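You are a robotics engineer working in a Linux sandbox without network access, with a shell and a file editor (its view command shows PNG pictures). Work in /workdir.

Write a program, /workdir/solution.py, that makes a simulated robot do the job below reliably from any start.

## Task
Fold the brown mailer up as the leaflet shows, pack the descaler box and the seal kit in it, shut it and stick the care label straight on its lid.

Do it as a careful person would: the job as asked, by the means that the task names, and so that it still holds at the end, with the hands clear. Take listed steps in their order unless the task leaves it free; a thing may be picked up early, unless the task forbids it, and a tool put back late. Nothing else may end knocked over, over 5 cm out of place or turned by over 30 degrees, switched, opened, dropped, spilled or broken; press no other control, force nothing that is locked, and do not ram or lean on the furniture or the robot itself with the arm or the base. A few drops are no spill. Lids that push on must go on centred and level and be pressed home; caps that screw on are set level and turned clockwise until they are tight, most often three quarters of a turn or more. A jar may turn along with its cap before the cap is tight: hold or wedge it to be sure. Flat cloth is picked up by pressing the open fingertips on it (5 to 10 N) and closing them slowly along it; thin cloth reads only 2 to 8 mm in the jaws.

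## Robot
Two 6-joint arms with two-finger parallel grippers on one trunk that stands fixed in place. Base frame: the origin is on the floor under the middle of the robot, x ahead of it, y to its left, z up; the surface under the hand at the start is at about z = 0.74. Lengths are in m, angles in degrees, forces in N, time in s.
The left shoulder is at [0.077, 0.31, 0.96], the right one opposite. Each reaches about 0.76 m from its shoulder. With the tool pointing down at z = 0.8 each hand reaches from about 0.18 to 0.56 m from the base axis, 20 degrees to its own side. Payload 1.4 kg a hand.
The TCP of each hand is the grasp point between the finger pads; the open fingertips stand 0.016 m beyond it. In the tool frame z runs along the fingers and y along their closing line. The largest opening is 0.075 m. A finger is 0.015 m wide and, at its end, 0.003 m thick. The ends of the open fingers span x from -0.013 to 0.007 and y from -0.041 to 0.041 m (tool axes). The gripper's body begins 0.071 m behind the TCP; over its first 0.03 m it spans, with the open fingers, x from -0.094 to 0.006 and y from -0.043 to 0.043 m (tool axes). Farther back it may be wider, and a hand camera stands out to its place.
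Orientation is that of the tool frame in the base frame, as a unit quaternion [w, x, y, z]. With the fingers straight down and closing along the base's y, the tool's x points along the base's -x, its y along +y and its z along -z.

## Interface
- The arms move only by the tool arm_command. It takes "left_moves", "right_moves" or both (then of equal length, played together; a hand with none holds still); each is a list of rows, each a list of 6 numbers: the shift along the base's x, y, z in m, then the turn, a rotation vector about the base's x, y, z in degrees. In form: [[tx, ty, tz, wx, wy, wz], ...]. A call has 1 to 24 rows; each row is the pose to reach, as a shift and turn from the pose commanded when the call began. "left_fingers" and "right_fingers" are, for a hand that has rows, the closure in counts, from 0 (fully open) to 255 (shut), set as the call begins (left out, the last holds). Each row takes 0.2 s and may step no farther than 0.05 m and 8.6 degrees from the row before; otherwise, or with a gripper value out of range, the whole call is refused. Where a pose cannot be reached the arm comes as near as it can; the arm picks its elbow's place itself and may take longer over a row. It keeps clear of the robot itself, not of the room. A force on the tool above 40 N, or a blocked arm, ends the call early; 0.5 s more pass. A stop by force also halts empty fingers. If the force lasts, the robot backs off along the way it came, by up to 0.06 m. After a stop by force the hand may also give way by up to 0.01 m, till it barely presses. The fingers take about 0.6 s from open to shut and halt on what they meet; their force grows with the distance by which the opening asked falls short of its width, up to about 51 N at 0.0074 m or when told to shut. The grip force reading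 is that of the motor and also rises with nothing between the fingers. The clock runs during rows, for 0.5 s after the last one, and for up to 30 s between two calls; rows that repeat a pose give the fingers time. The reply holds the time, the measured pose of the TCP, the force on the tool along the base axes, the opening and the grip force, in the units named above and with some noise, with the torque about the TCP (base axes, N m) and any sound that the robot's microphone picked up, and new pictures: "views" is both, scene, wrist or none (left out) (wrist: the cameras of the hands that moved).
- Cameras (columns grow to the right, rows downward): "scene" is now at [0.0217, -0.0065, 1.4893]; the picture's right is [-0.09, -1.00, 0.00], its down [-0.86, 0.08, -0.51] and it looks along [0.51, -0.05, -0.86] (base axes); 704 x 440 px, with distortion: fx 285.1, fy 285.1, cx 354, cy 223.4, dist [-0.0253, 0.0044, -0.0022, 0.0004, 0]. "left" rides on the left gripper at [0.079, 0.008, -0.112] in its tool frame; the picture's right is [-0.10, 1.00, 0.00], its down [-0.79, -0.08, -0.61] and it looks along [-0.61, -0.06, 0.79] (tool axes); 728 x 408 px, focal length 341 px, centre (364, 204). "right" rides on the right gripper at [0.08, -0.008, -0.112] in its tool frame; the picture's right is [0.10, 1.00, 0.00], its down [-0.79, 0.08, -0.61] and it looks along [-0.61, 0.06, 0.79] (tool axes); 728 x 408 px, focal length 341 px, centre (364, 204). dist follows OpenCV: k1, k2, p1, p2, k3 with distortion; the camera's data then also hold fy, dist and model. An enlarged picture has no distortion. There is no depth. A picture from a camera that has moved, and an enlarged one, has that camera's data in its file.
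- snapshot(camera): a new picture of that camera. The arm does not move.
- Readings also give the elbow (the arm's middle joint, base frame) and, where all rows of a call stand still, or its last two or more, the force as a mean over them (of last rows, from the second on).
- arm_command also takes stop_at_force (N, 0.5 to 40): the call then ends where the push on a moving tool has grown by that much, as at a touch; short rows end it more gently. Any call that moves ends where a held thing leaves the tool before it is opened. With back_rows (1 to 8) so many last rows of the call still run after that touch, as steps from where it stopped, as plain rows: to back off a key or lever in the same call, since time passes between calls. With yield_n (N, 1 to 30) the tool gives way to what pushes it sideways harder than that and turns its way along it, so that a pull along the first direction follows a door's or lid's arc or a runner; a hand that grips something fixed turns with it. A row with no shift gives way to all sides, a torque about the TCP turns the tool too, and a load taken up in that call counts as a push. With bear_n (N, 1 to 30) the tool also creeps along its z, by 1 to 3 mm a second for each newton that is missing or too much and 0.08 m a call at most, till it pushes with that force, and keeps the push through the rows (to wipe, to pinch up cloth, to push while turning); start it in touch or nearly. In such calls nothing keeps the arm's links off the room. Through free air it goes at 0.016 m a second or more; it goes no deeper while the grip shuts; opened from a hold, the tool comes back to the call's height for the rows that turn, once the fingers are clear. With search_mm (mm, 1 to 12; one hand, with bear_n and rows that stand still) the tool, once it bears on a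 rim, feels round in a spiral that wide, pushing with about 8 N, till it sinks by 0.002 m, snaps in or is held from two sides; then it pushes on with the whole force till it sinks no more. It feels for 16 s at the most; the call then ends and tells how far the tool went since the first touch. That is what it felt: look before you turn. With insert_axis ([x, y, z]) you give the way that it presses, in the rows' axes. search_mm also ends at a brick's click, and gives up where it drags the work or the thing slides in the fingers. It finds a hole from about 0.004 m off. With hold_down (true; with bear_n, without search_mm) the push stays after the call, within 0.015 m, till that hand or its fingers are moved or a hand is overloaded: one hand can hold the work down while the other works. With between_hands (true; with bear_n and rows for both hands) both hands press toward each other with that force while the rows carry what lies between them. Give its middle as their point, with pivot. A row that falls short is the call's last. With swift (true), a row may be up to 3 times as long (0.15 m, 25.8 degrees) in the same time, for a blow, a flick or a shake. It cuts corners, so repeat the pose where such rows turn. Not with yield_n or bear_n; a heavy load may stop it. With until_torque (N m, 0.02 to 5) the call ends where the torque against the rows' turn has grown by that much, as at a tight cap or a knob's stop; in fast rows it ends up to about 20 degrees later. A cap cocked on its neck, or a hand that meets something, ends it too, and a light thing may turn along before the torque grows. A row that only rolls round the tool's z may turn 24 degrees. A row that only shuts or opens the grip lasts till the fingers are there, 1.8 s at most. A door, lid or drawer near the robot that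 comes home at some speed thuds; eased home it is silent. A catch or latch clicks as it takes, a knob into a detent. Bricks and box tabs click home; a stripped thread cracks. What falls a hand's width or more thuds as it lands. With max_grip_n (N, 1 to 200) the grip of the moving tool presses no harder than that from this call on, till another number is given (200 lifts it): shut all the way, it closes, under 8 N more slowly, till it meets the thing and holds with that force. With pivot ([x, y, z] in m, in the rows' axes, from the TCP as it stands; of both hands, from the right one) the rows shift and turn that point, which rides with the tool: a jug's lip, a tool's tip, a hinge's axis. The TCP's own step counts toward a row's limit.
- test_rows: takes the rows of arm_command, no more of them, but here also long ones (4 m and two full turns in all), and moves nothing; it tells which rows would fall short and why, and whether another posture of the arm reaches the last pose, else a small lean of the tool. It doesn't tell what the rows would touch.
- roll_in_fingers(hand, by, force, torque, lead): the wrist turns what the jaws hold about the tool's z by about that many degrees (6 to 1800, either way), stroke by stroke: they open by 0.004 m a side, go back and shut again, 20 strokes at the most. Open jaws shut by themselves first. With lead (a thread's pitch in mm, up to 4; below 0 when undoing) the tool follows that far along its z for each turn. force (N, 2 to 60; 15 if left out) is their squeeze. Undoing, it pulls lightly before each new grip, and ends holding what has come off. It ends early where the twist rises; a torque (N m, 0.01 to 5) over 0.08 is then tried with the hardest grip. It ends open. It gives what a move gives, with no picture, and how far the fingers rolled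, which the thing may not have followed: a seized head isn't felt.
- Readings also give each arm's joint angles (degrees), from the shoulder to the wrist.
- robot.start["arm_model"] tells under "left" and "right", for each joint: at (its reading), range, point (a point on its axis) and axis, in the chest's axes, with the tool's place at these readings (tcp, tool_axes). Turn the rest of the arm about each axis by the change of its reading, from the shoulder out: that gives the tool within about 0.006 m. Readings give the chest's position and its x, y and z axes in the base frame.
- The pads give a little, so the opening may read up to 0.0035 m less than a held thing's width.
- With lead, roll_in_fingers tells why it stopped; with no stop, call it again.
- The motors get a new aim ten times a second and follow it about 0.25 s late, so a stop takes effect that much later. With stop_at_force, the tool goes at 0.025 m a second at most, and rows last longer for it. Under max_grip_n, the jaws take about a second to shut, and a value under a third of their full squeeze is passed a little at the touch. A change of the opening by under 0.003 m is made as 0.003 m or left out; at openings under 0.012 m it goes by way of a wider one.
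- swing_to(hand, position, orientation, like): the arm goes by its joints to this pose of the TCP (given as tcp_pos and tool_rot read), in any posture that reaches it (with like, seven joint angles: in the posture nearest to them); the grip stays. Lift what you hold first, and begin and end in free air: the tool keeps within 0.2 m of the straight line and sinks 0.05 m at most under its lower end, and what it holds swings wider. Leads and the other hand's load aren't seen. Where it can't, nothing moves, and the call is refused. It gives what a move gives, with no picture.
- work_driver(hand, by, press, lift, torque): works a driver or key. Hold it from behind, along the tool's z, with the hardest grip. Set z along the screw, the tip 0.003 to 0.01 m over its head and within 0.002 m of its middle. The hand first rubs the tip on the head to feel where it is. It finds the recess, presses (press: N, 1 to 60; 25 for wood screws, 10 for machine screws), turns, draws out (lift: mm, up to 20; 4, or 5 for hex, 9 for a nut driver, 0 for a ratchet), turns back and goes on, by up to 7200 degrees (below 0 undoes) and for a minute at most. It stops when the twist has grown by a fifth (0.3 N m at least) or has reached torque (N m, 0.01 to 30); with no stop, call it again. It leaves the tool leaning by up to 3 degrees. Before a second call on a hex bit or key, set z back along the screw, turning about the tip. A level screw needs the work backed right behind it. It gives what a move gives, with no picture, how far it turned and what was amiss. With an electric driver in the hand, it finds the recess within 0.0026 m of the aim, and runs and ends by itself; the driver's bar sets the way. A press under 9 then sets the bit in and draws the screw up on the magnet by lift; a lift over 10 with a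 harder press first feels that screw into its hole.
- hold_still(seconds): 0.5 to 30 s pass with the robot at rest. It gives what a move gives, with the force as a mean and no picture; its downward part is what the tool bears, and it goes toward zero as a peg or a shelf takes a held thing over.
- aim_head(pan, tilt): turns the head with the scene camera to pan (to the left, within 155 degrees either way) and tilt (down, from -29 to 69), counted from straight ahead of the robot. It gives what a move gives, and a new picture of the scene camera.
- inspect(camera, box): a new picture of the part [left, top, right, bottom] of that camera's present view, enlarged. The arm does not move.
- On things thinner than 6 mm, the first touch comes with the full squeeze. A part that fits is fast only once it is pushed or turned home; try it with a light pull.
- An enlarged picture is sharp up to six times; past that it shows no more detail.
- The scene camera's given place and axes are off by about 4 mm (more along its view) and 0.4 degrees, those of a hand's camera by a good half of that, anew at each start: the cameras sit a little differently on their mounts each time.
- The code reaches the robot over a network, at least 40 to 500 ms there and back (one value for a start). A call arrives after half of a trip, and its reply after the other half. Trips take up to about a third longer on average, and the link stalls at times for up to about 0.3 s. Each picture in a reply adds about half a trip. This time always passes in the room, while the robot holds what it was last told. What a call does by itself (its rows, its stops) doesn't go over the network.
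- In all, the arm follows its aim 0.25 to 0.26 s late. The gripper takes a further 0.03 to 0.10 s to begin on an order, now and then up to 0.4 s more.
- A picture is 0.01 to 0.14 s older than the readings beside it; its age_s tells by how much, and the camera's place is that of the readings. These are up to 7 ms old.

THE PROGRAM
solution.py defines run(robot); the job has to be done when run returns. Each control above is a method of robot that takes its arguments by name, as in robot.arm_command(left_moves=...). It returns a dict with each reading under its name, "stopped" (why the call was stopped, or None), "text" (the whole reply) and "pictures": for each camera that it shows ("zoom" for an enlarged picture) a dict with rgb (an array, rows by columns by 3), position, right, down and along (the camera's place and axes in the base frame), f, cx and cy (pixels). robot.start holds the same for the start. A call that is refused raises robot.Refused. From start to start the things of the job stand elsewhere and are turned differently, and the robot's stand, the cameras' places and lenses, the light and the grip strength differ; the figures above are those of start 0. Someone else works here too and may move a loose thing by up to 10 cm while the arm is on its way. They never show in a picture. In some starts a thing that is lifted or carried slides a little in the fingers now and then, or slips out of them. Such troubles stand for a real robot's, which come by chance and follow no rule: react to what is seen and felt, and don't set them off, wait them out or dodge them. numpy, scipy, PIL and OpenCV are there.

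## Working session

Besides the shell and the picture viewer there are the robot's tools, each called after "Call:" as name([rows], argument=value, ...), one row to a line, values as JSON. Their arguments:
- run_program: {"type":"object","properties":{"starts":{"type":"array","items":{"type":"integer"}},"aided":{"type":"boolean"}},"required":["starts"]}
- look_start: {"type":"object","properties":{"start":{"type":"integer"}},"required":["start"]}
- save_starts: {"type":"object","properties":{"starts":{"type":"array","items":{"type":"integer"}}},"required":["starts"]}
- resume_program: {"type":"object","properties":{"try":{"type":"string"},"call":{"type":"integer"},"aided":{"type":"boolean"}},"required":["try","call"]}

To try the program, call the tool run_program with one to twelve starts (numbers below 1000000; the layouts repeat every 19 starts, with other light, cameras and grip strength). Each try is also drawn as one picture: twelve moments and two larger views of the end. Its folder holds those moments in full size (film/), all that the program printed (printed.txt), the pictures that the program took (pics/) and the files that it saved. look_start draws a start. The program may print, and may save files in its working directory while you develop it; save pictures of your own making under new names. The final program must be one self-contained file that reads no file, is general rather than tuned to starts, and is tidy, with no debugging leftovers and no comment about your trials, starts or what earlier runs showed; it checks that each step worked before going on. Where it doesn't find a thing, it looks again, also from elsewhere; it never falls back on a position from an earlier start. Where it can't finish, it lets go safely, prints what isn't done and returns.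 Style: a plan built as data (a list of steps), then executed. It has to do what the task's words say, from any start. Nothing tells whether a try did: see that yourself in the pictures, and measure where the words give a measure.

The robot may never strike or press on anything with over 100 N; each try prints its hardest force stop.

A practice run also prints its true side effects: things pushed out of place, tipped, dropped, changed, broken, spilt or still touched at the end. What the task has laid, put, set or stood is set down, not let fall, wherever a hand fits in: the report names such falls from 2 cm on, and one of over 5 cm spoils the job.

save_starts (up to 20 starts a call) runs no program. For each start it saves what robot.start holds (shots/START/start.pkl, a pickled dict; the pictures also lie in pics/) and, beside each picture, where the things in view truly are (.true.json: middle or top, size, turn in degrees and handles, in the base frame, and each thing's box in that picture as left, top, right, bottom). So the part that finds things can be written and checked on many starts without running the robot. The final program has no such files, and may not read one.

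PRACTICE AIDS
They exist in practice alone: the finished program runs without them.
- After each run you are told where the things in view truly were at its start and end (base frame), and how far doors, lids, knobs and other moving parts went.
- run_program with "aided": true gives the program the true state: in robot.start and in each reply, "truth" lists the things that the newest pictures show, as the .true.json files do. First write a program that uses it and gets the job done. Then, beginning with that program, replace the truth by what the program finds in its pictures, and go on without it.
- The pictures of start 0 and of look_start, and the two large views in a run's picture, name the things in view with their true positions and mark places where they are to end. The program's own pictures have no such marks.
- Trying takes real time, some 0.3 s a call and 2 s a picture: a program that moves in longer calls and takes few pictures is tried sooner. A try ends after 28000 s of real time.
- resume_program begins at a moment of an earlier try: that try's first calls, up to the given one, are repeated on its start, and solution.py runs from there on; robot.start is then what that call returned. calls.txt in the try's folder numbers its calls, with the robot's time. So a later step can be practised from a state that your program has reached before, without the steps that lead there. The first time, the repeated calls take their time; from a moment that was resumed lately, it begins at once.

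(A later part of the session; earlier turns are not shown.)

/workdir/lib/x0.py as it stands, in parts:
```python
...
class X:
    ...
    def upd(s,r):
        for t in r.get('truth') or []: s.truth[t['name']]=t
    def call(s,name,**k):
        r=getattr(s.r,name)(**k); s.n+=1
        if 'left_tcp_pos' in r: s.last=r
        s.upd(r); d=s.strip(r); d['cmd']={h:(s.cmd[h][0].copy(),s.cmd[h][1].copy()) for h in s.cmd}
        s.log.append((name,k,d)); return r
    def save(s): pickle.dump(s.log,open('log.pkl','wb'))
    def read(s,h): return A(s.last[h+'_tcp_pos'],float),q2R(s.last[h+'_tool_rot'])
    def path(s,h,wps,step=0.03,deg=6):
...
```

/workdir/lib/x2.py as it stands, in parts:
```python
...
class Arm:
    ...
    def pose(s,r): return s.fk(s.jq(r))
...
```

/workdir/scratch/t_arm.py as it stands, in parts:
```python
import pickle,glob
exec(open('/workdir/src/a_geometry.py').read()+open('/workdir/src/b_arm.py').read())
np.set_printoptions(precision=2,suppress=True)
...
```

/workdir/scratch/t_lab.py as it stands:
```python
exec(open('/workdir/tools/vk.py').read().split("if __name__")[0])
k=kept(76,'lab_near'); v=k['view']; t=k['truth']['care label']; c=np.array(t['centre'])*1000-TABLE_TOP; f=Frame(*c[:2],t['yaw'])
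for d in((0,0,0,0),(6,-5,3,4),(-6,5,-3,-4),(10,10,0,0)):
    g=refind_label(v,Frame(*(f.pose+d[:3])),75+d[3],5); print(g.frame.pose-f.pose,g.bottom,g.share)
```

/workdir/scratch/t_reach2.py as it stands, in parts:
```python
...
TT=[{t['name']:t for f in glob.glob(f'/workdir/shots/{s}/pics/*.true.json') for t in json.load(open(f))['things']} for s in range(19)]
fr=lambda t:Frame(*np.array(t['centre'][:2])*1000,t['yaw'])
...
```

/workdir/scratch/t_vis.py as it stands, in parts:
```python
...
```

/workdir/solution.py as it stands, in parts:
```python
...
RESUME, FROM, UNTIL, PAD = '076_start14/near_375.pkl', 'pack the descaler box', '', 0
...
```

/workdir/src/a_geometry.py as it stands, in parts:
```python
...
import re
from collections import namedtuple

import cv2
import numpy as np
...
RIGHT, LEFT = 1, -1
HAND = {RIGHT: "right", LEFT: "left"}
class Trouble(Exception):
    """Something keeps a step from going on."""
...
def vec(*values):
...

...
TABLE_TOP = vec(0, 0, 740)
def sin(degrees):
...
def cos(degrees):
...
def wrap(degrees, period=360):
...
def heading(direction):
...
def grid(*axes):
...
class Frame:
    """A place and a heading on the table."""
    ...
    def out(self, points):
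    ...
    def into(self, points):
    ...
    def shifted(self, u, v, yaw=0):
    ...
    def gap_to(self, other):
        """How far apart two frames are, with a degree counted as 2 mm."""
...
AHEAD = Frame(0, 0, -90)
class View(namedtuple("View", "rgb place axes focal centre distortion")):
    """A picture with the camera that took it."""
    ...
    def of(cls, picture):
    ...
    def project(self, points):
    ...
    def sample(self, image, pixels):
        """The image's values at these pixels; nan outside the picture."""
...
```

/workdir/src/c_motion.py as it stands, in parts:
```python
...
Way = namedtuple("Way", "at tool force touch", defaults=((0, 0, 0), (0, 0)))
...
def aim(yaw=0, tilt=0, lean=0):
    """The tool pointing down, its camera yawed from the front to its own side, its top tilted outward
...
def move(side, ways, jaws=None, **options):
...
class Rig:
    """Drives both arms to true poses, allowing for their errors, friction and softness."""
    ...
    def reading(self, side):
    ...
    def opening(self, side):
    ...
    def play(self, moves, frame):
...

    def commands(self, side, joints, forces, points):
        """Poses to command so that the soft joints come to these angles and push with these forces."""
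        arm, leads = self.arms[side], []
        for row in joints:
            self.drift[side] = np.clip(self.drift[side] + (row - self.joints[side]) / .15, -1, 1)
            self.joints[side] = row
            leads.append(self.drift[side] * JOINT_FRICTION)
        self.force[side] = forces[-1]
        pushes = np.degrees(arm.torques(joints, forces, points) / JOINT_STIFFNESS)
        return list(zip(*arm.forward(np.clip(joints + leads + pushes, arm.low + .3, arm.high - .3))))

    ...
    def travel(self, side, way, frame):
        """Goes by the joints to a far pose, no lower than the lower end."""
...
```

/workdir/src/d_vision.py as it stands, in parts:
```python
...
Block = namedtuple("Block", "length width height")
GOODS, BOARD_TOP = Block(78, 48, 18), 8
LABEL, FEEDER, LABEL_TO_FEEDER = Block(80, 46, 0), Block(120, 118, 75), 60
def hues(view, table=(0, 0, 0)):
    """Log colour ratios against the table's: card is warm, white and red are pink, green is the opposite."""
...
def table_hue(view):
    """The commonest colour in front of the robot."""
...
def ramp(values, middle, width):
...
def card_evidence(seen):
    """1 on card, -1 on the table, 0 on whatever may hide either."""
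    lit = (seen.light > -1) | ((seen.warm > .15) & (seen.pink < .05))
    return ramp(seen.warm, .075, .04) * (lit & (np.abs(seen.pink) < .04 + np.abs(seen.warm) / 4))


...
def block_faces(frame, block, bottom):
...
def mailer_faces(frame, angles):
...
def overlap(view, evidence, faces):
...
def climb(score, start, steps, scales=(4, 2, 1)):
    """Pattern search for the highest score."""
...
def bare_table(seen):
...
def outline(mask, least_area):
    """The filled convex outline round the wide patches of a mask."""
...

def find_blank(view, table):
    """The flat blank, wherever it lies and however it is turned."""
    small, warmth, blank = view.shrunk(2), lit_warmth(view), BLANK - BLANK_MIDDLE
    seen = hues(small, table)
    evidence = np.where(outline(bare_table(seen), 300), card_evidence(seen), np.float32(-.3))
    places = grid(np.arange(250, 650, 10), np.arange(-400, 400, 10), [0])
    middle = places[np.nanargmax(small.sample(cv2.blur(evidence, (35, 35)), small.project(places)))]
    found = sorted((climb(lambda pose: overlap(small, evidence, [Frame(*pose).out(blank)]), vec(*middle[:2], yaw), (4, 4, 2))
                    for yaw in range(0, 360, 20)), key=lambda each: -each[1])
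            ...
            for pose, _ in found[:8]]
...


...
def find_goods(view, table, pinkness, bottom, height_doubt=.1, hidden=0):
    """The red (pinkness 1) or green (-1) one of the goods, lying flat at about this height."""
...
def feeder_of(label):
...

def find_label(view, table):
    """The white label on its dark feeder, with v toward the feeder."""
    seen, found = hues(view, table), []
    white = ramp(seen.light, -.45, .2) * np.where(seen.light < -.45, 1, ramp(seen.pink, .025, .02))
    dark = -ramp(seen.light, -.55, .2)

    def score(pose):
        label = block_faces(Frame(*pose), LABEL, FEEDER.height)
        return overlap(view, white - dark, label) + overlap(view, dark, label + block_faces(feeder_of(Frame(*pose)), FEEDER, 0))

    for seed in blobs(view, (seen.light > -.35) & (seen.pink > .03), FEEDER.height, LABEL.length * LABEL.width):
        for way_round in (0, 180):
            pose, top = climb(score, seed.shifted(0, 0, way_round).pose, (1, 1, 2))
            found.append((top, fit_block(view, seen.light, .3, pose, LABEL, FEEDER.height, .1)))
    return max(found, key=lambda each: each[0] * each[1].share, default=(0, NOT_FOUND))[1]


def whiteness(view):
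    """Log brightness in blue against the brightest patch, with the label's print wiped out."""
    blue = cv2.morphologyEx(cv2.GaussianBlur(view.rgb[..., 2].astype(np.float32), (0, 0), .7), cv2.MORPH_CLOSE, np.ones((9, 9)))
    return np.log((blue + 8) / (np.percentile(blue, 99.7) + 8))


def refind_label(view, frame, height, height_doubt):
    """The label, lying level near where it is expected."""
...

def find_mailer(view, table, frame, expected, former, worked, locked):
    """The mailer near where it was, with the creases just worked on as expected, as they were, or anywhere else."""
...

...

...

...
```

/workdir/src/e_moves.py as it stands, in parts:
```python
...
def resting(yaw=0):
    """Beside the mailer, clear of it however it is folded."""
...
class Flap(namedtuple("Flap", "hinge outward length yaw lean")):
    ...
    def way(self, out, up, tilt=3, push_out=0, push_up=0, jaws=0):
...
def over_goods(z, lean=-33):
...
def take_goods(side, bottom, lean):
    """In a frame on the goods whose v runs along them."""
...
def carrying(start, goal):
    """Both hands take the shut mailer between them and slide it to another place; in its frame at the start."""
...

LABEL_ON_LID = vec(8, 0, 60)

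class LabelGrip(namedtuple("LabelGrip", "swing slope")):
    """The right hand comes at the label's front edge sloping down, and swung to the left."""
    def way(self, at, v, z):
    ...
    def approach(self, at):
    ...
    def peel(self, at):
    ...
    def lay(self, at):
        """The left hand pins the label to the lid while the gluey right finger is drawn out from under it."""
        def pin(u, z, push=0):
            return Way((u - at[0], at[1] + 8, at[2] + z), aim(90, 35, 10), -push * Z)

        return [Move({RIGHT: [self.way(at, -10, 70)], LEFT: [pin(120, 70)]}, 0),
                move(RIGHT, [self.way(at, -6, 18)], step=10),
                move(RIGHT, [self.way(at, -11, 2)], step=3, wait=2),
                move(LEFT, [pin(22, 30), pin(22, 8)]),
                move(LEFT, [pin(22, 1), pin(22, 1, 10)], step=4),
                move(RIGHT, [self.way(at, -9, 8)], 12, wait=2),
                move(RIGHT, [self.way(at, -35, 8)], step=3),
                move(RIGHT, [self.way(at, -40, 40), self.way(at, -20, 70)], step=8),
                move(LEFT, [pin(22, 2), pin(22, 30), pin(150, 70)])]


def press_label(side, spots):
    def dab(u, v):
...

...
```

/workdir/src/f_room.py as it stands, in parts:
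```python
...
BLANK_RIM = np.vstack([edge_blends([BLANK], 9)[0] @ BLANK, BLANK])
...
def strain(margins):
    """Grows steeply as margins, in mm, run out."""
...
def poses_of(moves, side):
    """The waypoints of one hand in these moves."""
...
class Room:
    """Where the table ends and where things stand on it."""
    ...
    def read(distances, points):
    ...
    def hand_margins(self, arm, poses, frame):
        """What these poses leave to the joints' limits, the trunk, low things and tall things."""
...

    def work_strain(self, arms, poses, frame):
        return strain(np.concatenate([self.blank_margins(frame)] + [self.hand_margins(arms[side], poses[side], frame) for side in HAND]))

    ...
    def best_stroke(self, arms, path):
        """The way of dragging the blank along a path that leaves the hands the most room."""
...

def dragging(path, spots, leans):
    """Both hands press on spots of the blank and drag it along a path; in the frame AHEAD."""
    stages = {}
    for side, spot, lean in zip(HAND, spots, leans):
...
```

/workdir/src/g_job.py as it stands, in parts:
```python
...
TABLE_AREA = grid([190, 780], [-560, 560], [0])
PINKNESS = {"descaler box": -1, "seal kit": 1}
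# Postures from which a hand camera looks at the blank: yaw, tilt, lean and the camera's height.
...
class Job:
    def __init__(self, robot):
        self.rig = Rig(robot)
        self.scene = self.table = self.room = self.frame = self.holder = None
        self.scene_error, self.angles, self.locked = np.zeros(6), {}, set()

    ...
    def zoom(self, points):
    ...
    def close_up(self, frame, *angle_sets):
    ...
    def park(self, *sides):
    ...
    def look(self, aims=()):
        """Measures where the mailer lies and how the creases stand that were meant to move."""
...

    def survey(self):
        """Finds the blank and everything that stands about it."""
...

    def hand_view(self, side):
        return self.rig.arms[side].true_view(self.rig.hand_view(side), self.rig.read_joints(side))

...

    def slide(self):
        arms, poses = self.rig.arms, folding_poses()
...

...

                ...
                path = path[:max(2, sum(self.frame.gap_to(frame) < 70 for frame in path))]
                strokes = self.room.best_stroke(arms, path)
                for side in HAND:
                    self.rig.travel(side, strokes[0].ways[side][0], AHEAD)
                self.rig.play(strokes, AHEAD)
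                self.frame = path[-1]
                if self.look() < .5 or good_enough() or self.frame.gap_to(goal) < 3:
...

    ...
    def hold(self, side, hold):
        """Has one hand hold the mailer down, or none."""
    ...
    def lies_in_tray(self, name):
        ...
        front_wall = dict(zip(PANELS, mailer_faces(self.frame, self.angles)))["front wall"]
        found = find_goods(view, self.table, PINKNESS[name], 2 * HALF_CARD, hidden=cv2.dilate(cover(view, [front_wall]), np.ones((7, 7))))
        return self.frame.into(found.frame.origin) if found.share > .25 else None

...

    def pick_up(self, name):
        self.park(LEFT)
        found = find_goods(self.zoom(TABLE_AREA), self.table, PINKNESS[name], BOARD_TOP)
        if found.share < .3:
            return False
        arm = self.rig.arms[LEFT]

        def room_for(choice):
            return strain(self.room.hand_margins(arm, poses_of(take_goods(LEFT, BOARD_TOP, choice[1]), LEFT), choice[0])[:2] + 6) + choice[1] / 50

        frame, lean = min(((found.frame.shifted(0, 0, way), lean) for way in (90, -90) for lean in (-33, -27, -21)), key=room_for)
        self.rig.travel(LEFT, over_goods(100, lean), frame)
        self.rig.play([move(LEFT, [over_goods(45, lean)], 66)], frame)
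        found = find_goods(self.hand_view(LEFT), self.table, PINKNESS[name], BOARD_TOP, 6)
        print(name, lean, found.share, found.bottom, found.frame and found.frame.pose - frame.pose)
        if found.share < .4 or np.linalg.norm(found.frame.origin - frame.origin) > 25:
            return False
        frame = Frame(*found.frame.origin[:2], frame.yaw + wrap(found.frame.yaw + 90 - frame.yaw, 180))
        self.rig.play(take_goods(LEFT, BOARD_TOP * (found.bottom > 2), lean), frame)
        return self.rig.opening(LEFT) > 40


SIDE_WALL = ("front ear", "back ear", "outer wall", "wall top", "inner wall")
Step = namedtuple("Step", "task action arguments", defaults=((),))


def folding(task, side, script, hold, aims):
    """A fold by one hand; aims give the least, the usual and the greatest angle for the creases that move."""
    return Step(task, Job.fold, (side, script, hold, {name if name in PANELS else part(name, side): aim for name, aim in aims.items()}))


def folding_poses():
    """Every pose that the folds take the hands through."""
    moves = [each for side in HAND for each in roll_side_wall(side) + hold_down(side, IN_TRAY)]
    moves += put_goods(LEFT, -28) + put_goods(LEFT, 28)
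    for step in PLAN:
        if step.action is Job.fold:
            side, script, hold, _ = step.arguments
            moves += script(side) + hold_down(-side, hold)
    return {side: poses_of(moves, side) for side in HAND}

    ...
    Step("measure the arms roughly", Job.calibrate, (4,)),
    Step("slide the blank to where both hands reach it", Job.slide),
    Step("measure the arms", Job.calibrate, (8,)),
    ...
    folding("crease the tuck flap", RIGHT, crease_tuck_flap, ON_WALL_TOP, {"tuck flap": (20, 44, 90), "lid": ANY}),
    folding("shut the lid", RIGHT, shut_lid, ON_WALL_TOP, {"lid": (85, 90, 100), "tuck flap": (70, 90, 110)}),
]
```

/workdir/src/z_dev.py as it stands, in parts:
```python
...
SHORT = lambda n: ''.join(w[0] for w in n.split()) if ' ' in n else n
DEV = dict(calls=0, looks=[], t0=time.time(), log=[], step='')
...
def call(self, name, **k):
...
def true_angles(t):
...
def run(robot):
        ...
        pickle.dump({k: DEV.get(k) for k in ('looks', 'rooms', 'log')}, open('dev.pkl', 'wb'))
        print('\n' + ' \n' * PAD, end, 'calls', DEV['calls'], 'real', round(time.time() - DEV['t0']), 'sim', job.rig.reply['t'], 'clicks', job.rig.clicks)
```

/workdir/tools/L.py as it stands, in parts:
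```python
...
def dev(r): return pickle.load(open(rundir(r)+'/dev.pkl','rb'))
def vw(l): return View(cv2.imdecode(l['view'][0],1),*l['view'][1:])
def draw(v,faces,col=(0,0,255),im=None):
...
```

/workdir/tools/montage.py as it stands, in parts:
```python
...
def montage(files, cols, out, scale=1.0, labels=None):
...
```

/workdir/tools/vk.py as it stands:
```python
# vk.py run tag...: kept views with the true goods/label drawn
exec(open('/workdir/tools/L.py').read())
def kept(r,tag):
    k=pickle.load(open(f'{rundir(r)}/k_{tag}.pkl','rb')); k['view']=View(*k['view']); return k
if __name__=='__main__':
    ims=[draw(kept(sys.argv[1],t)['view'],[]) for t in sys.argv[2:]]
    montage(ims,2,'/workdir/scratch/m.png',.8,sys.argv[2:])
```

```bash
cd /workdir && python3 - <<'E'
exec(open('/workdir/tools/L.py').read())
ims=[draw(vw(dev(r)['rooms'][0]),[]) for r in('70.5','70.3','70.9','70.0')]; print([i.shape for i in ims])
montage(ims,2,'/workdir/scratch/m.png',.9,[5,3,9,0])
E
```

```text
[(442, 704, 3), (442, 704, 3), (442, 704, 3), (442, 704, 3)]
```

View /workdir/scratch/m.png

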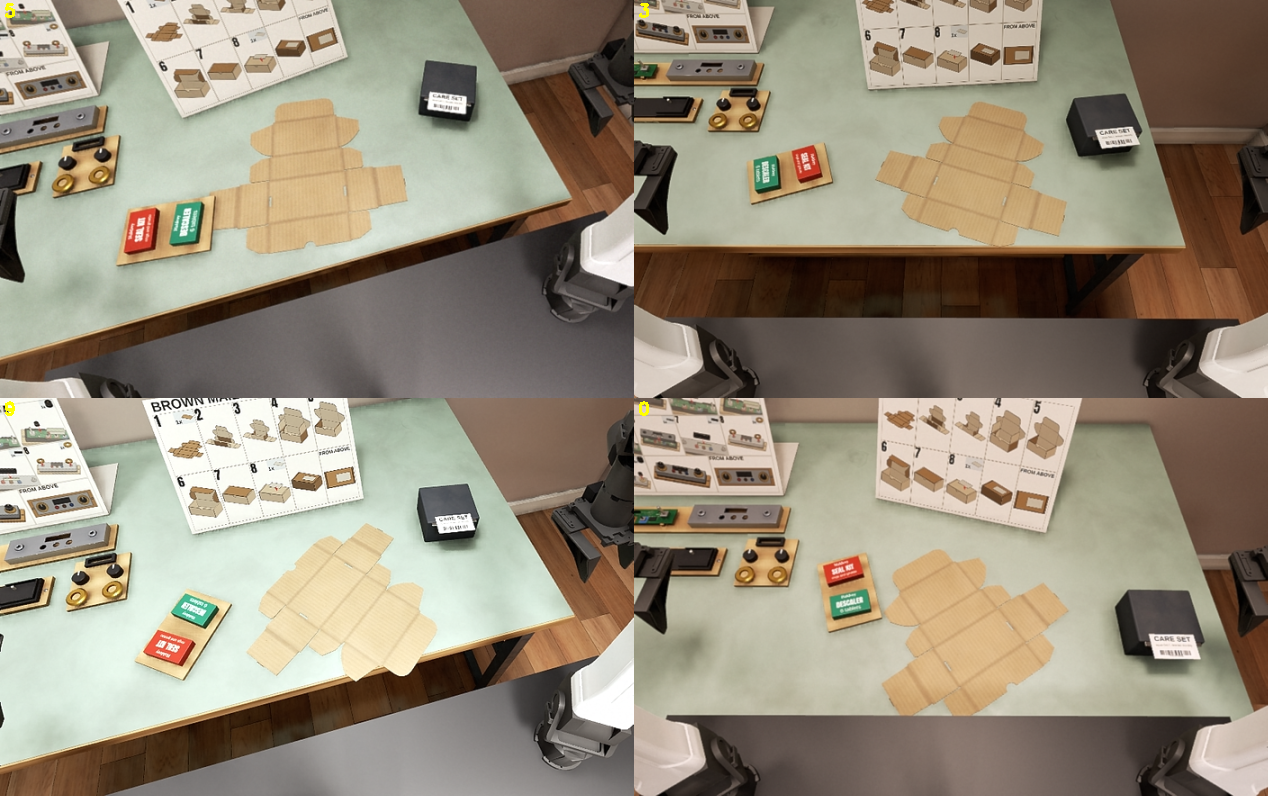

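```bash
cd /workdir && python3 - <<'E'
p='/workdir/src/d_vision.py'; s=open(p).read()
a=s.index("def find_label("); b=s.index("def whiteness(")
s=s[:a]+s[b:]
s=s.replace('''def find_mailer(''','''def find_label(view, table):
    """The white label on its dark feeder, with v toward the feeder."""
    seen = hues(view, table)
    white = np.where(seen.light < -.45, ramp(seen.light, -.45, .2), np.maximum(ramp(seen.pink, .02, .02), -.3))
    dark = -ramp(seen.light, -.55, .2)

    def score(pose):
        label = block_faces(Frame(*pose), LABEL, FEEDER.height)
        return overlap(view, white - dark, label) + overlap(view, dark, label + block_faces(feeder_of(Frame(*pose)), FEEDER, 0))

    feeder = densest(view, dark * outline(bare_table(seen), 1200), 50, FEEDER.height)
    found = sorted((climb(score, Frame(*feeder[:2], yaw).shifted(0, -LABEL_TO_FEEDER).pose, (1, 1, 1), (8, 3, 1))
                    for yaw in range(0, 360, 45)), key=lambda each: -each[1])
    return max((refind_label(view, Frame(*pose), FEEDER.height, .1) for pose, _ in found[:2]), key=lambda each: each.share)


def find_mailer(''')
s=s.replace('''    places = grid(np.arange(250, 650, 10), np.arange(-400, 400, 10), [0])
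    middle = places[np.nanargmax(small.sample(cv2.blur(evidence, (35, 35)), small.project(places)))]
''','''    middle = densest(small, evidence, 35, 0)
''')
s=s.replace('''def find_blank(''','''def densest(view, evidence, width, z):
    """The place on the table where the evidence is strongest over so many pixels."""
    places = grid(np.arange(250, 700, 10), np.arange(-600, 450, 10), [z])
    return places[np.nanargmax(view.sample(cv2.blur(evidence, (width, width)), view.project(places)))]


def find_blank(''')
s=s.replace('''np.ones((9, 9)))
    return np.log(''','''np.ones((7, 7)))
    return np.log(''')
open(p,'w').write(s)
E
python3 scratch/t_vis.py 70.0 70.3 70.5 70.9 68 | cut -c1-12,80-; python3 scratch/t_vis.py | sed 's/.*lab/lab/' | tr '\n' '|'; python3 scratch/t_lab.py
python3 - <<'E'
exec(open('/workdir/tools/L.py').read())
ims=[]
for r,(x,y) in zip(('70.5','70.3','70.9','70.0'),((355,48),(427,60),(377,95),(440,115))):
    im=draw(vw(dev(r)['rooms'][0]),[]); ims.append(cv2.resize(im[max(0,y-35):y+35,x-40:x+40],None,fx=4,fy=4,interpolation=cv2.INTER_CUBIC))
montage(ims,4,'/workdir/scratch/m.png',1,[5,3,9,0])
E
```

```text
70.0 [0.  4.6.   0.6] 0.96 0.3
70.0 [ 0.   1 10.   0.2] 1.00 0.3
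70.0 [-0.1  9 10.1  0.2] 1.00 0.3
70.3 [ 1.7 -3.3 -0. ] 0.99 0.4
70.3 [-1.4 --3.  -0.5  0.2] 1.00 0.4
70.5 [ 4.5 - 6.4 -7.3  0.2] 0.67 0.5
70.5 [ 0.8 -0.4 2.4 0. ] 1.00 0.3
70.5 [0.1 0. 2.3 0.2] 1.00 0.3
70.5 [ 0.9  0.5 2.3 0.1] 1.00 0.4
70.5 [0.8 0. 2.3 0.1] 1.00 0.3
70.5 [0.4 0. 2.3 0.1] 1.00 0.3
70.9 [0.3 9. 9.8 0.1] 0.99 0.3
68 [ 5.4  0.9 2.2 0.7] 0.73 0.5
68 [ 0.9 -1.9 2.1 0.6] 0.76 0.4
68 [ 0.4 -1.8 0.4 0.2] 0.91 0.4
lab [ 309.6  259.9 -104.6] 0.39 0.4|lab [233.1 226.  -93.1] 0.51 0.5|lab [184.2 650.4 -55.6] 0.51 0.6|lab [ 1.7 -2.9  4.7] 0.89 0.6|lab [ 171.1  233.6 -117.8] 0.41 0.5|lab [ 81.4 111.5 119.4] 0.43 0.6|lab [ 46.6 725.2 -35.9] 0.49 0.6|lab [172.8 275.  165.1] 0.52 0.6|lab [116.9 741.7 -97.4] 0.61 0.5|lab [154.1 -20.3  75.9] 0.45 0.5|lab [ 175.2  283.3 -133.6] 0.42 0.6|lab [244.6 190.4  80.5] 0.30 0.4|lab [121.9 117.9  77.8] 0.42 0.7|lab [114.  559.2 -96.4] 0.34 0.5|lab [ 303.7  134.7 -170.9] 0.40 0.5|lab [ 175.9  184.2 -140.1] 0.43 0.5|lab [-173.3 -203.6   50.4] 0.39 0.5|lab [136.2 800.4 -45.3] 0.49 0.5|lab [ 385.5  233.1 -167.2] 0.46 0.3|[-3.3 -2.1  1.2] 79.87222793246707 0.8170731707317073
[-3.3 -2.1  1.2] 79.87750824239225 0.8048780487804879
[-3.3 -2.1  1.2] 79.87606526185698 0.8048780487804879
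[-3.3 -2.1  1.2] 79.87222793246707 0.8170731707317073
```

View /workdir/scratch/m.png

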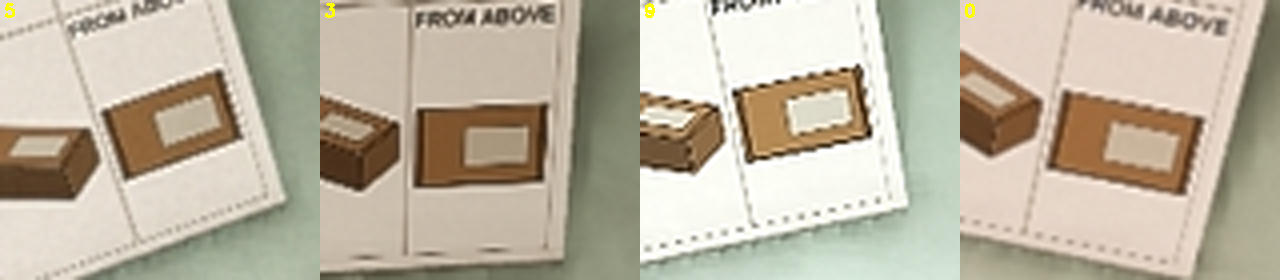

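```bash
cd /workdir && python3 - <<'E'
p='/workdir/src/d_vision.py'; s=open(p).read()
a=s.index("def densest("); b=s.index("def find_blank(")
s=s[:a]+'''def densest(view, evidence, width, z):
    """Yields the places on the table, well apart, where the evidence is strongest over so many pixels."""
    places = grid(np.arange(250, 700, 10), np.arange(-600, 450, 10), [z])
    density = np.nan_to_num(view.sample(cv2.blur(evidence, (width, width)), view.project(places)), nan=-1)
    while True:
        place = places[density.argmax()]
        density[np.linalg.norm(places - place, axis=1) < 110] = -1
        yield place


'''+s[b:]
s=s.replace("middle = densest(small, evidence, 35, 0)","middle = next(densest(small, evidence, 35, 0))")
s=s.replace('''    feeder = densest(view, dark * outline(bare_table(seen), 1200), 50, FEEDER.height)
''','''    feeders = islice(densest(view, dark * outline(bare_table(seen), 1200), 50, FEEDER.height), 4)
''').replace('''                    for yaw in range(0, 360, 45)), key=lambda each: -each[1])
    return max((refind_label(view, Frame(*pose), FEEDER.height, .1) for pose, _ in found[:2])''','''                    for feeder in feeders for yaw in range(0, 360, 45)), key=lambda each: -each[1])
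    return max((refind_label(view, Frame(*pose), FEEDER.height, .1) for pose, _ in found[:6])''')
open(p,'w').write(s)
p='/workdir/src/a_geometry.py'; s=open(p).read()
s=s.replace("from collections import namedtuple\n","from collections import namedtuple\nfrom itertools import islice\n"); open(p,'w').write(s)
E
python3 scratch/t_vis.py 70.0 70.3 70.5 70.9 68 | sed 's/.*lab/lab/' | tr '\n' '|'; echo; python3 scratch/t_vis.py | sed 's/.*lab/lab/' | tr '\n' '|'
cat > scratch/t_board.py <<'E'
exec(open('/workdir/scratch/t_reach2.py').read().split("if __name__")[0])
print()
for s,T in enumerate(TT):
    g,r,m=fr(T['descaler box']),fr(T['seal kit']),fr(T['brown mailer']); B=Frame(*(g.origin+r.origin)[:2]/2,heading(r.origin-g.origin))
    rim=B.into(m.out(BLANK_RIM))[:,:2]; gap=lambda d:(np.abs(rim-d)-(85,55)).max(1).min()
    o=f'{s} gap {gap(0):.0f} board {B.pose.round()} {T.get("care set board",{}).get("centre")} {T.get("care set board",{}).get("yaw")}'
    if gap(0)<6:
        for a in(0,90,180,270): o+=f' {a}:{next(d for d in range(300) if gap(d*vec(cos(a),sin(a)))>6)}'
    print(o)
E
python3 scratch/t_board.py
```

```text
lab [-0.6  6.   0.6] 0.96 0.4|lab [-1.1 10.   0.2] 1.00 0.3|lab [-0.9 10.1  0.2] 1.00 0.4|lab [-220.5  -36.6  172.9] 0.49 0.5|lab [ -46.6 -189.1  173.7] 0.29 0.5|lab [ -91.  -331.3  115.6] 0.33 0.6|lab [-112.3 -330.9  177.7] 0.30 0.6|lab [ -88.7 -333.9 -154.1] 0.27 0.3|lab [-377.5 -137.8   -8.2] 0.57 0.4|lab [ -84.9 -333.6 -154.4] 0.33 0.4|lab [-224. -336.   94.] 0.00 0.5|lab [   2.6 -269.3 -173.2] 0.44 0.4|lab [4.9 2.2 0.7] 0.74 0.5|lab [0.9 2.1 0.6] 0.76 0.4|lab [1.8 0.4 0.2] 0.91 0.4|
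lab [ 0.3  6.6 -0.1] 0.99 0.5|lab [233.1 226.  -93.1] 0.51 0.4|lab [184.2 650.4 -55.6] 0.51 0.5|lab [ 0.6 -3.1  1.1] 0.99 0.5|lab [113.  718.1 -23.3] 0.45 0.4|lab [ 81.3 111.5 119.3] 0.43 0.6|lab [193.5 786.3 -48.7] 0.41 0.3|lab [0.9 4.  0. ] 0.95 0.6|lab [-1.4  6.4 -0.2] 0.91 0.6|lab [107.5 697.5 -77.4] 0.54 0.6|lab [242.5 526.  125.5] 0.55 0.7|lab [-4.6  4.2 -0.1] 0.95 0.6|lab [-349.8  884.   -67.6] 0.46 0.7|lab [281.2 565.3 -71.4] 0.47 0.3|lab [ 7.7 -2.8  0.3] 0.80 0.6|lab [147.6  14.7  56.4] 0.45 0.6|lab [  17.5 -158.5 -141.6] 0.45 0.4|lab [136.6 801.  -45.7] 0.52 0.6|lab [0.3 5.6 0.5] 0.57 0.5|Traceback (most recent call last):
  File "/workdir/scratch/t_board.py", line 8, in <module>
    for a in(0,90,180,270): o+=f' {a}:{next(d for d in range(300) if gap(d*vec(cos(a),sin(a)))>6)}'
                                       ~~~~^^^^^^^^^^^^^^^^^^^^^^^^^^^^^^^^^^^^^^^^^^^^^^^^^^^^^^
StopIteration
```

```bash
cd /workdir && python3 - <<'E'
p='/workdir/src/d_vision.py'; s=open(p).read()
a=s.index("    feeders = islice("); b=s.index("def find_mailer(")
s=s[:a]+'''    found = []
    for feeder in islice(densest(view, dark * outline(bare_table(seen), 1200), 50, FEEDER.height), 3):
        climbs = [climb(score, Frame(*feeder[:2], yaw).shifted(0, -LABEL_TO_FEEDER).pose, (1, 1, 1), (8, 3, 1))
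                  for yaw in range(0, 360, 45)]
        found += [refind_label(view, Frame(*pose), FEEDER.height, .1) for pose, _ in sorted(climbs, key=lambda each: -each[1])[:3]]
    return max(found, key=lambda each: each.share)


'''+s[b:]
open(p,'w').write(s)
E
python3 scratch/t_vis.py 70.0 70.3 70.5 70.9 68 | sed 's/.*lab/lab/' | tr '\n' '|'; echo; python3 scratch/t_vis.py | sed 's/.*lab/lab/' | tr '\n' '|'
sed -i 's/next(d for d in range(300) if gap(d\*vec(cos(a),sin(a)))>6)/next((d for d in range(100) if gap(d*vec(cos(a),sin(a)))>6),None)/' scratch/t_board.py; python3 scratch/t_board.py
```

```text
lab [-0.6  6.   0.6] 0.96 0.4|lab [-1.1 10.   0.2] 1.00 0.4|lab [-0.9 10.1  0.2] 1.00 0.5|lab [ 0.9 -3.3 -0. ] 0.99 0.5|lab [-3.  -0.5  0.2] 1.00 0.4|lab [ 6.4 -7.3  0.2] 0.67 0.3|lab [0.4 2.4 0. ] 1.00 0.4|lab [0.5 2.3 0.2] 1.00 0.4|lab [0.5 2.3 0.1] 1.00 0.4|lab [0.5 2.3 0.1] 1.00 0.3|lab [0.5 2.3 0.1] 1.00 0.4|lab [0.3 9.8 0.1] 0.99 0.4|lab [4.9 2.2 0.7] 0.74 0.5|lab [0.9 2.1 0.6] 0.76 0.5|lab [1.8 0.4 0.2] 0.91 0.4|
lab [ 0.3  6.6 -0.1] 0.99 0.5|lab [9.6 6.6 1.9] 0.91 0.5|lab [387.4 545.8 174.5] 0.51 0.5|lab [ 1.7 -2.9  4.7] 0.89 0.5|lab [113.  718.1 -23.3] 0.45 0.5|lab [ 84.8 817.  -49.8] 0.46 0.3|lab [ 46.6 725.2 -35.9] 0.49 0.5|lab [172.8 275.  165.1] 0.52 0.5|lab [117.  741.6 -97.4] 0.63 0.5|lab [107.5 697.5 -77.4] 0.54 0.5|lab [242.5 526.  125.5] 0.55 0.5|lab [215.9 928.2 -60.8] 0.54 0.5|lab [-349.8  884.   -67.6] 0.46 0.4|lab [279.3 415.7 148.4] 0.54 0.5|lab [ 7.7 -2.8  0.3] 0.80 0.4|lab [165.9 717.3 -71.2] 0.61 0.5|lab [149.6 -24.1  80.6] 0.58 0.6|lab [136.2 800.4 -45.3] 0.49 0.4|lab [0.3 5.6 0.5] 0.57 0.5|
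0 gap 6 board [449. 216.  17.] None None 0:21 90:1 180:None 270:None
1 gap 50 board [548. 307. 109.] None None
2 gap 60 board [315. 233. -18.] None None
3 gap 89 board [497. 352. -72.] None None
4 gap -20 board [417. 244.  70.] [0.417, 0.243, 0.745] -20.0 0:26 90:43 180:None 270:None
5 gap -13 board [378. 332.  84.] [0.378, 0.331, 0.745] -6.0 0:20 90:78 180:None 270:None
6 gap -17 board [439. 256. -12.] None None 0:None 90:23 180:93 270:None
7 gap 112 board [457. 331. 175.] [0.457, 0.331, 0.744] 85.0
8 gap 116 board [529. 308.  14.] None None
9 gap 51 board [448. 274. 146.] [0.449, 0.274, 0.744] 56.0
10 gap 11 board [371. 243. -65.] [0.371, 0.243, 0.744] -154.0
11 gap -17 board [379. 344.   3.] [0.379, 0.344, 0.745] -87.0 0:82 90:31 180:None 270:None
12 gap 38 board [582. 224. -81.] None None
13 gap 68 board [458. 183. 135.] None None
14 gap 5 board [392. 171. -17.] None None 0:79 90:1 180:None 270:None
15 gap 111 board [435. 222.  82.] [0.435, 0.222, 0.744] -8.0
16 gap 104 board [418. 256.  88.] None None
17 gap 20 board [414. 356. -56.] [0.414, 0.356, 0.744] -146.0
18 gap -20 board [303. 259. 142.] None None 0:26 90:None 180:None 270:42
```

```bash
cd /workdir && python3 - <<'E'
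p='/workdir/src/d_vision.py'; s=open(p).read()
s=s.replace("GOODS, BOARD_TOP = Block(78, 48, 18), 8","GOODS, BOARD = Block(78, 48, 18), Block(170, 110, 8)").replace("50, FEEDER.height), 3):","50, FEEDER.height), 4):")
open(p,'w').write(s)

p='/workdir/src/e_moves.py'; s=open(p).read()
s=s.replace("LABEL_ON_LID = vec(8, 0, 60)","LABEL_ON_LID = vec(20, 0, 60)")
s=s.replace("self.way(at, -6, 18)], step=10)","self.way(at, -11, 18)], step=10)").replace("self.way(at, -11, 2)], step=3","self.way(at, -16, 2)], step=3").replace("self.way(at, -9, 8)], 12","self.way(at, -14, 8)], 12").replace("self.way(at, -35, 8)], step=3","self.way(at, -38, 8)], step=3").replace("self.way(at, -40, 40), self.way(at, -20, 70)","self.way(at, -40, 40), self.way(at, -15, 70)").replace("{RIGHT: [self.way(at, -10, 70)]","{RIGHT: [self.way(at, -15, 70)]").replace("at[1] + 8, at[2] + z","at[1] + 5, at[2] + z")
a=s.index("def press_label(")
s=s[:a]+'''def press_label(side, at):
    """Dabs the label all over, from its middle outward."""
    spots = sorted(grid([-32, -11, 11, 32], [-17, 0, 17], [0]), key=lambda spot: abs(spot[0]))
    dabs = [Way((at + spot) * (side, 1, 1) + z * Z, aim(0, 15, -15), -push * Z)
            for spot in spots for z, push in ((6, 0), (.5, 4), (.5, 4), (6, 0))]
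    return [move(side, [Way((100, 0, 120), aim(0, 15, -15)), dabs[0]._replace(at=dabs[0].at + 25 * Z)], 0),
            move(side, dabs, step=12), move(side, [110, resting()])]


def shove_board(distance, yaw, lean):
    """In a frame on the board's edge whose -u is the way that the left hand pushes it."""
    stages = [(-10, 90)], [(-10, 10)], [(-8, 5), (distance, 5), (distance - 6, 6)], [(distance - 10, 110)]
    return [move(LEFT, [Way((u, 0, z), aim(yaw, 0, lean), touch=(6 * (yaw > 0), 0)) for u, z in stage], 0, step=step)
            for stage, step in zip(stages, (25, 25, 4, 25))]


def pin_down(side, at, lean):
    return [move(side, [Way(at + z * Z, aim(0, 10, lean), -push * Z) for z, push in stage], 0)
            for stage in ([(90, 0)], [(9, 0), (2.5, 0), (2.5, 15)], [(3, 0), (110, 0)])]


'''
open(p,'w').write(s)

p='/workdir/src/f_room.py'; s=open(p).read()
s=s.replace('''    def work_strain(self, arms, poses, frame):''','''    def hand_strain(self, arms, moves, frame, reaching_for_a_thing=False):
        sides = {side for each in moves for side in each.ways}
        return sum(strain(self.hand_margins(arms[side], poses_of(moves, side), frame)[:2 if reaching_for_a_thing else 4])
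                   for side in sides)

    def work_strain(self, arms, poses, frame):''')
s=s.replace('''

def dragging(''','''
    def label_grip_and_place(self, arms, label, now):
        """The grip on the label and the place of the shut mailer that leave the hands the most room."""
        def peel_strain(grip):
            return self.hand_strain(arms, grip.approach(FEEDER.height * Z) + grip.peel(FEEDER.height * Z), label, True)

        def best_place(grip):
            moves = grip.lay(LABEL_ON_LID) + press_label(LEFT, LABEL_ON_LID)
            poses = {side: poses_of(moves, side) for side in HAND}

            def score(pose):
                goal = Frame(*pose)
                rim = goal.out(grid(np.linspace(-81, 81, 7), [-47, 47], [0]))
                margins = [self.hand_margins(arms[side], poses[side], goal) for side in HAND]
                margins.append([self.read(self.to_things, rim).min() - 10, self.read(self.to_edge, rim).min() - 10])
                return -strain(np.concatenate(margins)) - self.hand_strain(arms, carrying(now, goal), now) - now.gap_to(goal) / 500

            pose, top = climb(score, now.pose + (25, 0, 20), (4, 4, 2))
            return top - peel_strain(grip), grip, Frame(*pose)

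        grips = sorted((LabelGrip(swing, slope) for swing in (-15, 0, 15, 30) for slope in (34, 40)), key=peel_strain)
        return max(map(best_place, grips[:4]), key=lambda found: found[0])[1:]


def board_under(goods):
    first, second = (frame.origin for frame in goods)
    return Frame(*(first + second)[:2] / 2, heading(second - first))


def way_off_blank(board, blank):
    """The edge of the board to push on, and how far, to have it clear of the blank."""
    def distance(quarter):
        turned = board.shifted(0, 0, 90 * quarter)
        half = (vec(BOARD.width, BOARD.length) if quarter % 2 else vec(BOARD.length, BOARD.width)) / 2
        rim = turned.into(blank.out(BLANK_RIM))[:, :2]
        in_the_way = rim[(np.abs(rim[:, 1]) < half[1] + 3) & (rim[:, 0] < half[0] + 7)]
        return turned.shifted(half[0], 0), half[0] + 7 - in_the_way[:, 0].min(initial=half[0] + 7)

    return min(map(distance, range(4)), key=lambda each: each[1])


def dragging(''')
open(p,'w').write(s)

p='/workdir/src/g_job.py'; s=open(p).read()
s=s.replace("BOARD_TOP","BOARD.height")
s=s.replace("self.scene = self.table = self.room = self.frame = self.holder = None","self.head = self.scene = self.table = self.room = self.goods = self.frame = self.holder = None")
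a=s.index("    def survey(self):"); b=s.index("    def hand_view(")
s=s[:a]+'''    def aim_head(self, pan, tilt):
        if self.head != (pan, tilt):
            self.head = pan, tilt
            self.scene = View.of(self.rig.call("aim_head", pan=pan, tilt=tilt)["pictures"]["scene"])
            self.table = table_hue(self.scene)

    def survey(self):
        """Finds the blank and everything that stands about it."""
        self.park()
        for head in HEAD_AIMS:
            self.aim_head(*head)
            wide = self.zoom(TABLE_AREA)
            self.frame = find_blank(wide, self.table)
            if self.look() > .6:
                break
        else:
            raise Trouble("the blank is not to be seen")
        found = [find_goods(wide, self.table, pinkness, BOARD.height) for pinkness in PINKNESS.values()]
        self.goods, label = [each.frame for each in found if each.share > .35], find_label(wide, self.table)
        self.room = Room(wide, self.table, mailer_faces(self.frame, self.angles), self.goods, label.frame if label.share > .6 else None)

    def seek(self, what, find, least_share):
        """Looks over the table for a thing, and again with the head turned where it is not found."""
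        home = self.head
        for head in (home, *HEAD_AIMS):
            self.aim_head(*head)
            found = find(self.zoom(TABLE_AREA))
            if found.share > least_share:
                self.aim_head(*home)
                return found.frame
            self.park()
        raise Trouble(f"the {what} is not to be seen")

'''+s[b:]
s=s.replace('''PINKNESS = {''','''HEAD_AIMS = (0, 60), (-15, 55), (15, 55), (0, 68)
PINKNESS = {''')
s=s.replace('''    def slide(self):''','''    def free_blank(self):
        """Where the board with the goods lies on the blank, it is pushed just off it."""
        arms, shoved = self.rig.arms, 0
        while len(self.goods) == 2:
            edge, distance = way_off_blank(board_under(self.goods), self.frame)
            print('board', edge.pose, distance)
            if distance < 9 or shoved + distance > 45:
                return
            shove = min((shove_board(distance, yaw, lean) for yaw in (0, 90) for lean in (0, -12, -24)),
                        key=lambda moves: self.room.hand_strain(arms, moves, edge, True))
            pin = min((pin_down(RIGHT, AHEAD.into(self.frame.out((u, v, 0))), lean) for u, v in ((0, 0), (60, 0), (110, 0), (40, 130))
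                       for lean in (0, -22)), key=lambda moves: self.room.hand_strain(arms, moves, AHEAD))
            self.rig.go_and_play(pin[:2], AHEAD)
            self.rig.go_and_play(shove, edge)
            self.rig.play(pin[2:], AHEAD)
            shoved += distance
            self.survey()

    def slide(self):''')
s=s.replace('''                strokes = self.room.best_stroke(arms, path)
                for side in HAND:
                    self.rig.travel(side, strokes[0].ways[side][0], AHEAD)
                self.rig.play(strokes, AHEAD)
''','''                self.rig.go_and_play(self.room.best_stroke(arms, path), AHEAD)
''')
a=s.index("    def pick_up(self, name):"); b=s.index("SIDE_WALL = ")
s=s[:a]+'''    def pick_up(self, name):
        def find(view, height_doubt=.1):
            return find_goods(view, self.table, PINKNESS[name], BOARD.height, height_doubt)

        def awkwardness(frame, lean):
            return self.room.hand_strain(self.rig.arms, take_goods(LEFT, BOARD.height, lean), frame, True) + lean / 20

        self.park(LEFT)
        goods = self.seek(name, find, .35)
        frame, lean = min(((goods.shifted(0, 0, way), lean) for way in (90, -90) for lean in (-33, -27, -21)),
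                          key=lambda choice: awkwardness(*choice))
        self.rig.go_and_play([move(LEFT, [over_goods(100, lean), over_goods(45, lean)], 66)], frame)
        found = find(self.hand_view(LEFT), 6)
        print(name, lean, round(found.share, 2), round(found.bottom, 1), found.frame and found.frame.pose - frame.pose)
        if found.share < .4 or np.linalg.norm(found.frame.origin - frame.origin) > 25:
            return False
        frame = Frame(*found.frame.origin[:2], frame.yaw + wrap(found.frame.yaw + 90 - frame.yaw, 180))
        self.rig.play(take_goods(LEFT, BOARD.height * (found.bottom > 2), lean), frame)
        return self.rig.opening(LEFT) > 40

    # Labelling

    def stick_label(self):
        self.hold(LEFT, None)
        for _ in range(4):
            self.park()
            label = self.seek("care label", lambda view: find_label(view, self.table), .65)
            grip, place = self.room.label_grip_and_place(self.rig.arms, label, self.frame)
            print('label', label.pose, grip, place.pose)
            if self.frame.gap_to(place) > 8:
                self.rig.go_and_play(carrying(self.frame, place), self.frame)
                self.frame = place
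                self.park()
                self.look()
            if self.peel_label(grip, label):
                self.rig.go_and_play(grip.lay(LABEL_ON_LID), self.frame)
                self.park(RIGHT)
                return
        raise Trouble("the label could not be taken off its feeder")

    def peel_label(self, grip, label):
        self.rig.go_and_play(grip.approach(FEEDER.height * Z), label)
        found = refind_label(self.hand_view(RIGHT), label, FEEDER.height, 5)
        print('near label', found.frame.pose - label.pose, found[1:])
        if found.share < .45 or found.frame.gap_to(label) > 20:
            self.rig.play([move(RIGHT, [140])], label)
            return False
        self.rig.play(grip.peel(found.bottom * Z), found.frame)
        left = refind_label(self.hand_view(RIGHT), found.frame, found.bottom, 1)
        print('left', left.share)
        return left.share < .45

    def press_label(self):
        def label_on_lid():
            self.look()
            found = refind_label(self.close_up(self.frame, self.angles), self.frame.shifted(*LABEL_ON_LID[:2]), LABEL_ON_LID[2], .1)
            at, askew = self.frame.into(found.frame.origin) + LABEL_ON_LID[2] * Z, wrap(found.frame.yaw - self.frame.yaw)
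            print('on lid', at, askew, found.share)
            if found.share < .4 or abs(askew) > 6 or (np.abs(at[:2]) > (35, 22)).any():
                raise Trouble("the label does not lie straight on the lid")
            return at

        self.rig.play(press_label(LEFT, label_on_lid()), self.frame)
        label_on_lid()


'''+s[b:]
s=s.replace('''    Step("slide the blank to''','''    Step("free the blank", Job.free_blank),
    Step("slide the blank to''')
s=s.replace('''"tuck flap": (70, 90, 110)}),
''','''"tuck flap": (70, 90, 110)}),
    Step("stick the label on the lid", Job.stick_label),
    Step("press the label on", Job.press_label),
    Step("take the hands away", Job.park),
''')
open(p,'w').write(s)

p='/workdir/src/c_motion.py'; s=open(p).read()
s=s.replace('''    def commands(self''','''    def go_and_play(self, moves, frame):
        for side, ways in moves[0].ways.items():
            self.travel(side, ways[0], frame)
        self.play(moves, frame)

    def commands(self''')
open(p,'w').write(s)

p='/workdir/src/z_dev.py'; s=open(p).read()
s=s.replace("    return r\nRig.call = call","""    for t in r.get('truth') or []:
        if 'centre' in t and not t['name'].startswith('brown mailer ') and t['name'] in ('brown mailer', 'seal kit', 'descaler box', 'care label', 'care set board', 'label feeder'):
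            c = np.array(t['centre']) * 1000; o = DEV.setdefault('where', {}).get(t['name']); DEV['where'][t['name']] = c; DEV.setdefault('first', {}).setdefault(t['name'], c); DEV.setdefault('last', {})[t['name']] = t
            near = min(np.linalg.norm(self.reading(s)[0] + TABLE_TOP - c) for s in HAND)
            if o is not None and np.linalg.norm(c - o) > 8 and (t['name'] in ('care set board', 'label feeder') or near > 40): DEV.setdefault('moved', []).append(f"#{DEV['calls']} {t['name']} {(c - o).round()} near {near:.0f} in {DEV['step']}")
    DEV.setdefault('angles', {}).update(true_angles(T(self)))
    return r
Rig.call = call""")
s=s.replace("""        print('\\n' + ' \\n' * PAD, end, 'calls', DEV['calls'], 'real', round(time.time() - DEV['t0']), 'sim', job.rig.reply['t'], 'clicks', job.rig.clicks)""",
"""        print('MOVED', *DEV.get('moved', []), sep='\\n  ')
        L = DEV.get('last', {}); summary = ''
        if 'brown mailer' in L:
            m = L['brown mailer']; F = Frame(*np.array(m['centre'][:2]) * 1000, m['yaw'])
            summary = f'box {F.pose} ' + ' '.join(f"{n[:4]} {F.into(np.array(L[n]['centre']) * 1000 - TABLE_TOP).round()} y{wrap(L[n]['yaw'] - F.yaw):.0f} t{L[n]['tilt']}" for n in ('seal kit', 'descaler box', 'care label') if n in L)
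            summary += ' ' + ' '.join(f'{SHORT(n)}={v:.0f}' for n, v in DEV['angles'].items() if abs(v - 90) > 3.5 and abs(v) > 2)
        print('\\n' + ' \\n' * PAD, end, 'calls', DEV['calls'], 'real', round(time.time() - DEV['t0']), 'sim', job.rig.reply['t'], 'clicks', job.rig.clicks, summary)
        if PAD:
            try: robot.inspect(camera='scene', box=[0, 0, 40, 25]); robot.inspect(camera='left', box=[0, 380, 40, 405]); robot.inspect(camera='right', box=[0, 380, 40, 405])
            except Exception: pass""")
open(p,'w').write(s)
E
cat > scratch/t_plan.py <<'E'
exec(open('/workdir/scratch/t_reach2.py').read().split("if __name__")[0])
import time
l=dev(68)['rooms'][-1]; v=vw(l); R=Room(v,l['table'],mailer_faces(Frame(*l['frame']),{}),[],None); R.to_things[:]=500; R.to_tall_things[:]=500
for s,T in enumerate(TT):
    t0=time.time(); L=fr(T['care label']); now=Frame(385,-60,-92); g,p=R.label_grip_and_place(arms,L,now); M=g.lay(LABEL_ON_LID)+press_label(LEFT,LABEL_ON_LID)
    print(s,tuple(g),p.pose,R.hand_margins(arms[1],poses_of(g.approach(75*Z)+g.peel(75*Z),1),L)[:2],*[R.hand_margins(arms[k],poses_of(M,k),p)[:2] for k in HAND],*[R.hand_margins(arms[k],poses_of(carrying(now,p),k),now)[:2] for k in HAND],round(time.time()-t0,1),end=' ')
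    e,d=way_off_blank(board_under([fr(T['descaler box']),fr(T['seal kit'])]),fr(T['brown mailer'])); print(round(d),e.pose if d>8 else '')
E
python3 scratch/t_plan.py
```

```text
0 (30, 40) [394. -56. -88.] [98.1 -0.7] [34.4 53.5] [105.5  67.3] [128.6  65.8] [164.7  75.5] 2.1 0 
1 (30, 40) [394. -56. -88.] [78.2 73.6] [34.4 53.5] [105.5  67.3] [128.6  65.8] [164.7  75.5] 2.1 0 
2 (30, 40) [394. -56. -88.] [95.1 11.4] [34.4 53.5] [105.5  67.3] [128.6  65.8] [164.7  75.5] 1.8 0 
3 (15, 40) [398. -64. -84.] [151.7 179.4] [37.  53.6] [121.2  67.4] [128.6  65.8] [163.6  71.7] 2.0 0 
4 (30, 40) [394. -56. -88.] [ 58.3 155.4] [34.4 53.5] [105.5  67.3] [128.6  65.8] [164.7  75.5] 2.0 27 [ 388.6  163.4 -109.5]
5 (30, 40) [394. -56. -88.] [ 48.8 135.7] [34.4 53.5] [105.5  67.3] [128.6  65.8] [164.7  75.5] 1.6 20 [369.8 246.9 -95.5]
6 (30, 40) [394. -56. -88.] [102.  173.8] [34.4 53.5] [105.5  67.3] [128.6  65.8] [164.7  75.5] 2.3 24 [ 427.8  202.6 -101.7]
7 (30, 40) [394. -56. -88.] [69.1 59.9] [34.4 53.5] [105.5  67.3] [128.6  65.8] [164.7  75.5] 2.3 0 
8 (30, 40) [394. -56. -88.] [ 95.7 104.1] [34.4 53.5] [105.5  67.3] [128.6  65.8] [164.7  75.5] 2.2 0 
9 (30, 40) [394. -56. -88.] [120.2 163.6] [34.4 53.5] [105.5  67.3] [128.6  65.8] [164.7  75.5] 2.0 0 
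10 (30, 40) [394. -56. -88.] [95.1 73.5] [34.4 53.5] [105.5  67.3] [128.6  65.8] [164.7  75.5] 2.0 0 
11 (30, 40) [394. -56. -88.] [98.8 17.9] [34.4 53.5] [105.5  67.3] [128.6  65.8] [164.7  75.5] 2.1 32 [382.3 289.6 -86.6]
12 (15, 40) [398. -64. -84.] [117.7 106.4] [37.  53.6] [121.2  67.4] [128.6  65.8] [163.6  71.7] 2.1 0 
13 (15, 40) [398. -64. -84.] [120.6 113.8] [37.  53.6] [121.2  67.4] [128.6  65.8] [163.6  71.7] 1.9 0 
14 (0, 40) [414. -72. -76.] [101.9  47.3] [48.7 58.7] [100.3  77.9] [128.6  65.8] [165.4  69.7] 1.8 0 
15 (15, 40) [398. -64. -84.] [128.4 110.1] [37.  53.6] [121.2  67.4] [128.6  65.8] [163.6  71.7] 2.1 0 
16 (15, 40) [398. -64. -84.] [121.2 142.3] [37.  53.6] [121.2  67.4] [128.6  65.8] [163.6  71.7] 1.6 0 
17 (30, 40) [394. -56. -88.] [105.9 111.8] [34.4 53.5] [105.5  67.3] [128.6  65.8] [164.7  75.5] 2.1 0 
18 (15, 40) [398. -64. -84.] [38.1 29.1] [37.  53.6] [121.2  67.4] [128.6  65.8] [163.6  71.7] 2.1 27 [369.8 206.4 -38.2]
```

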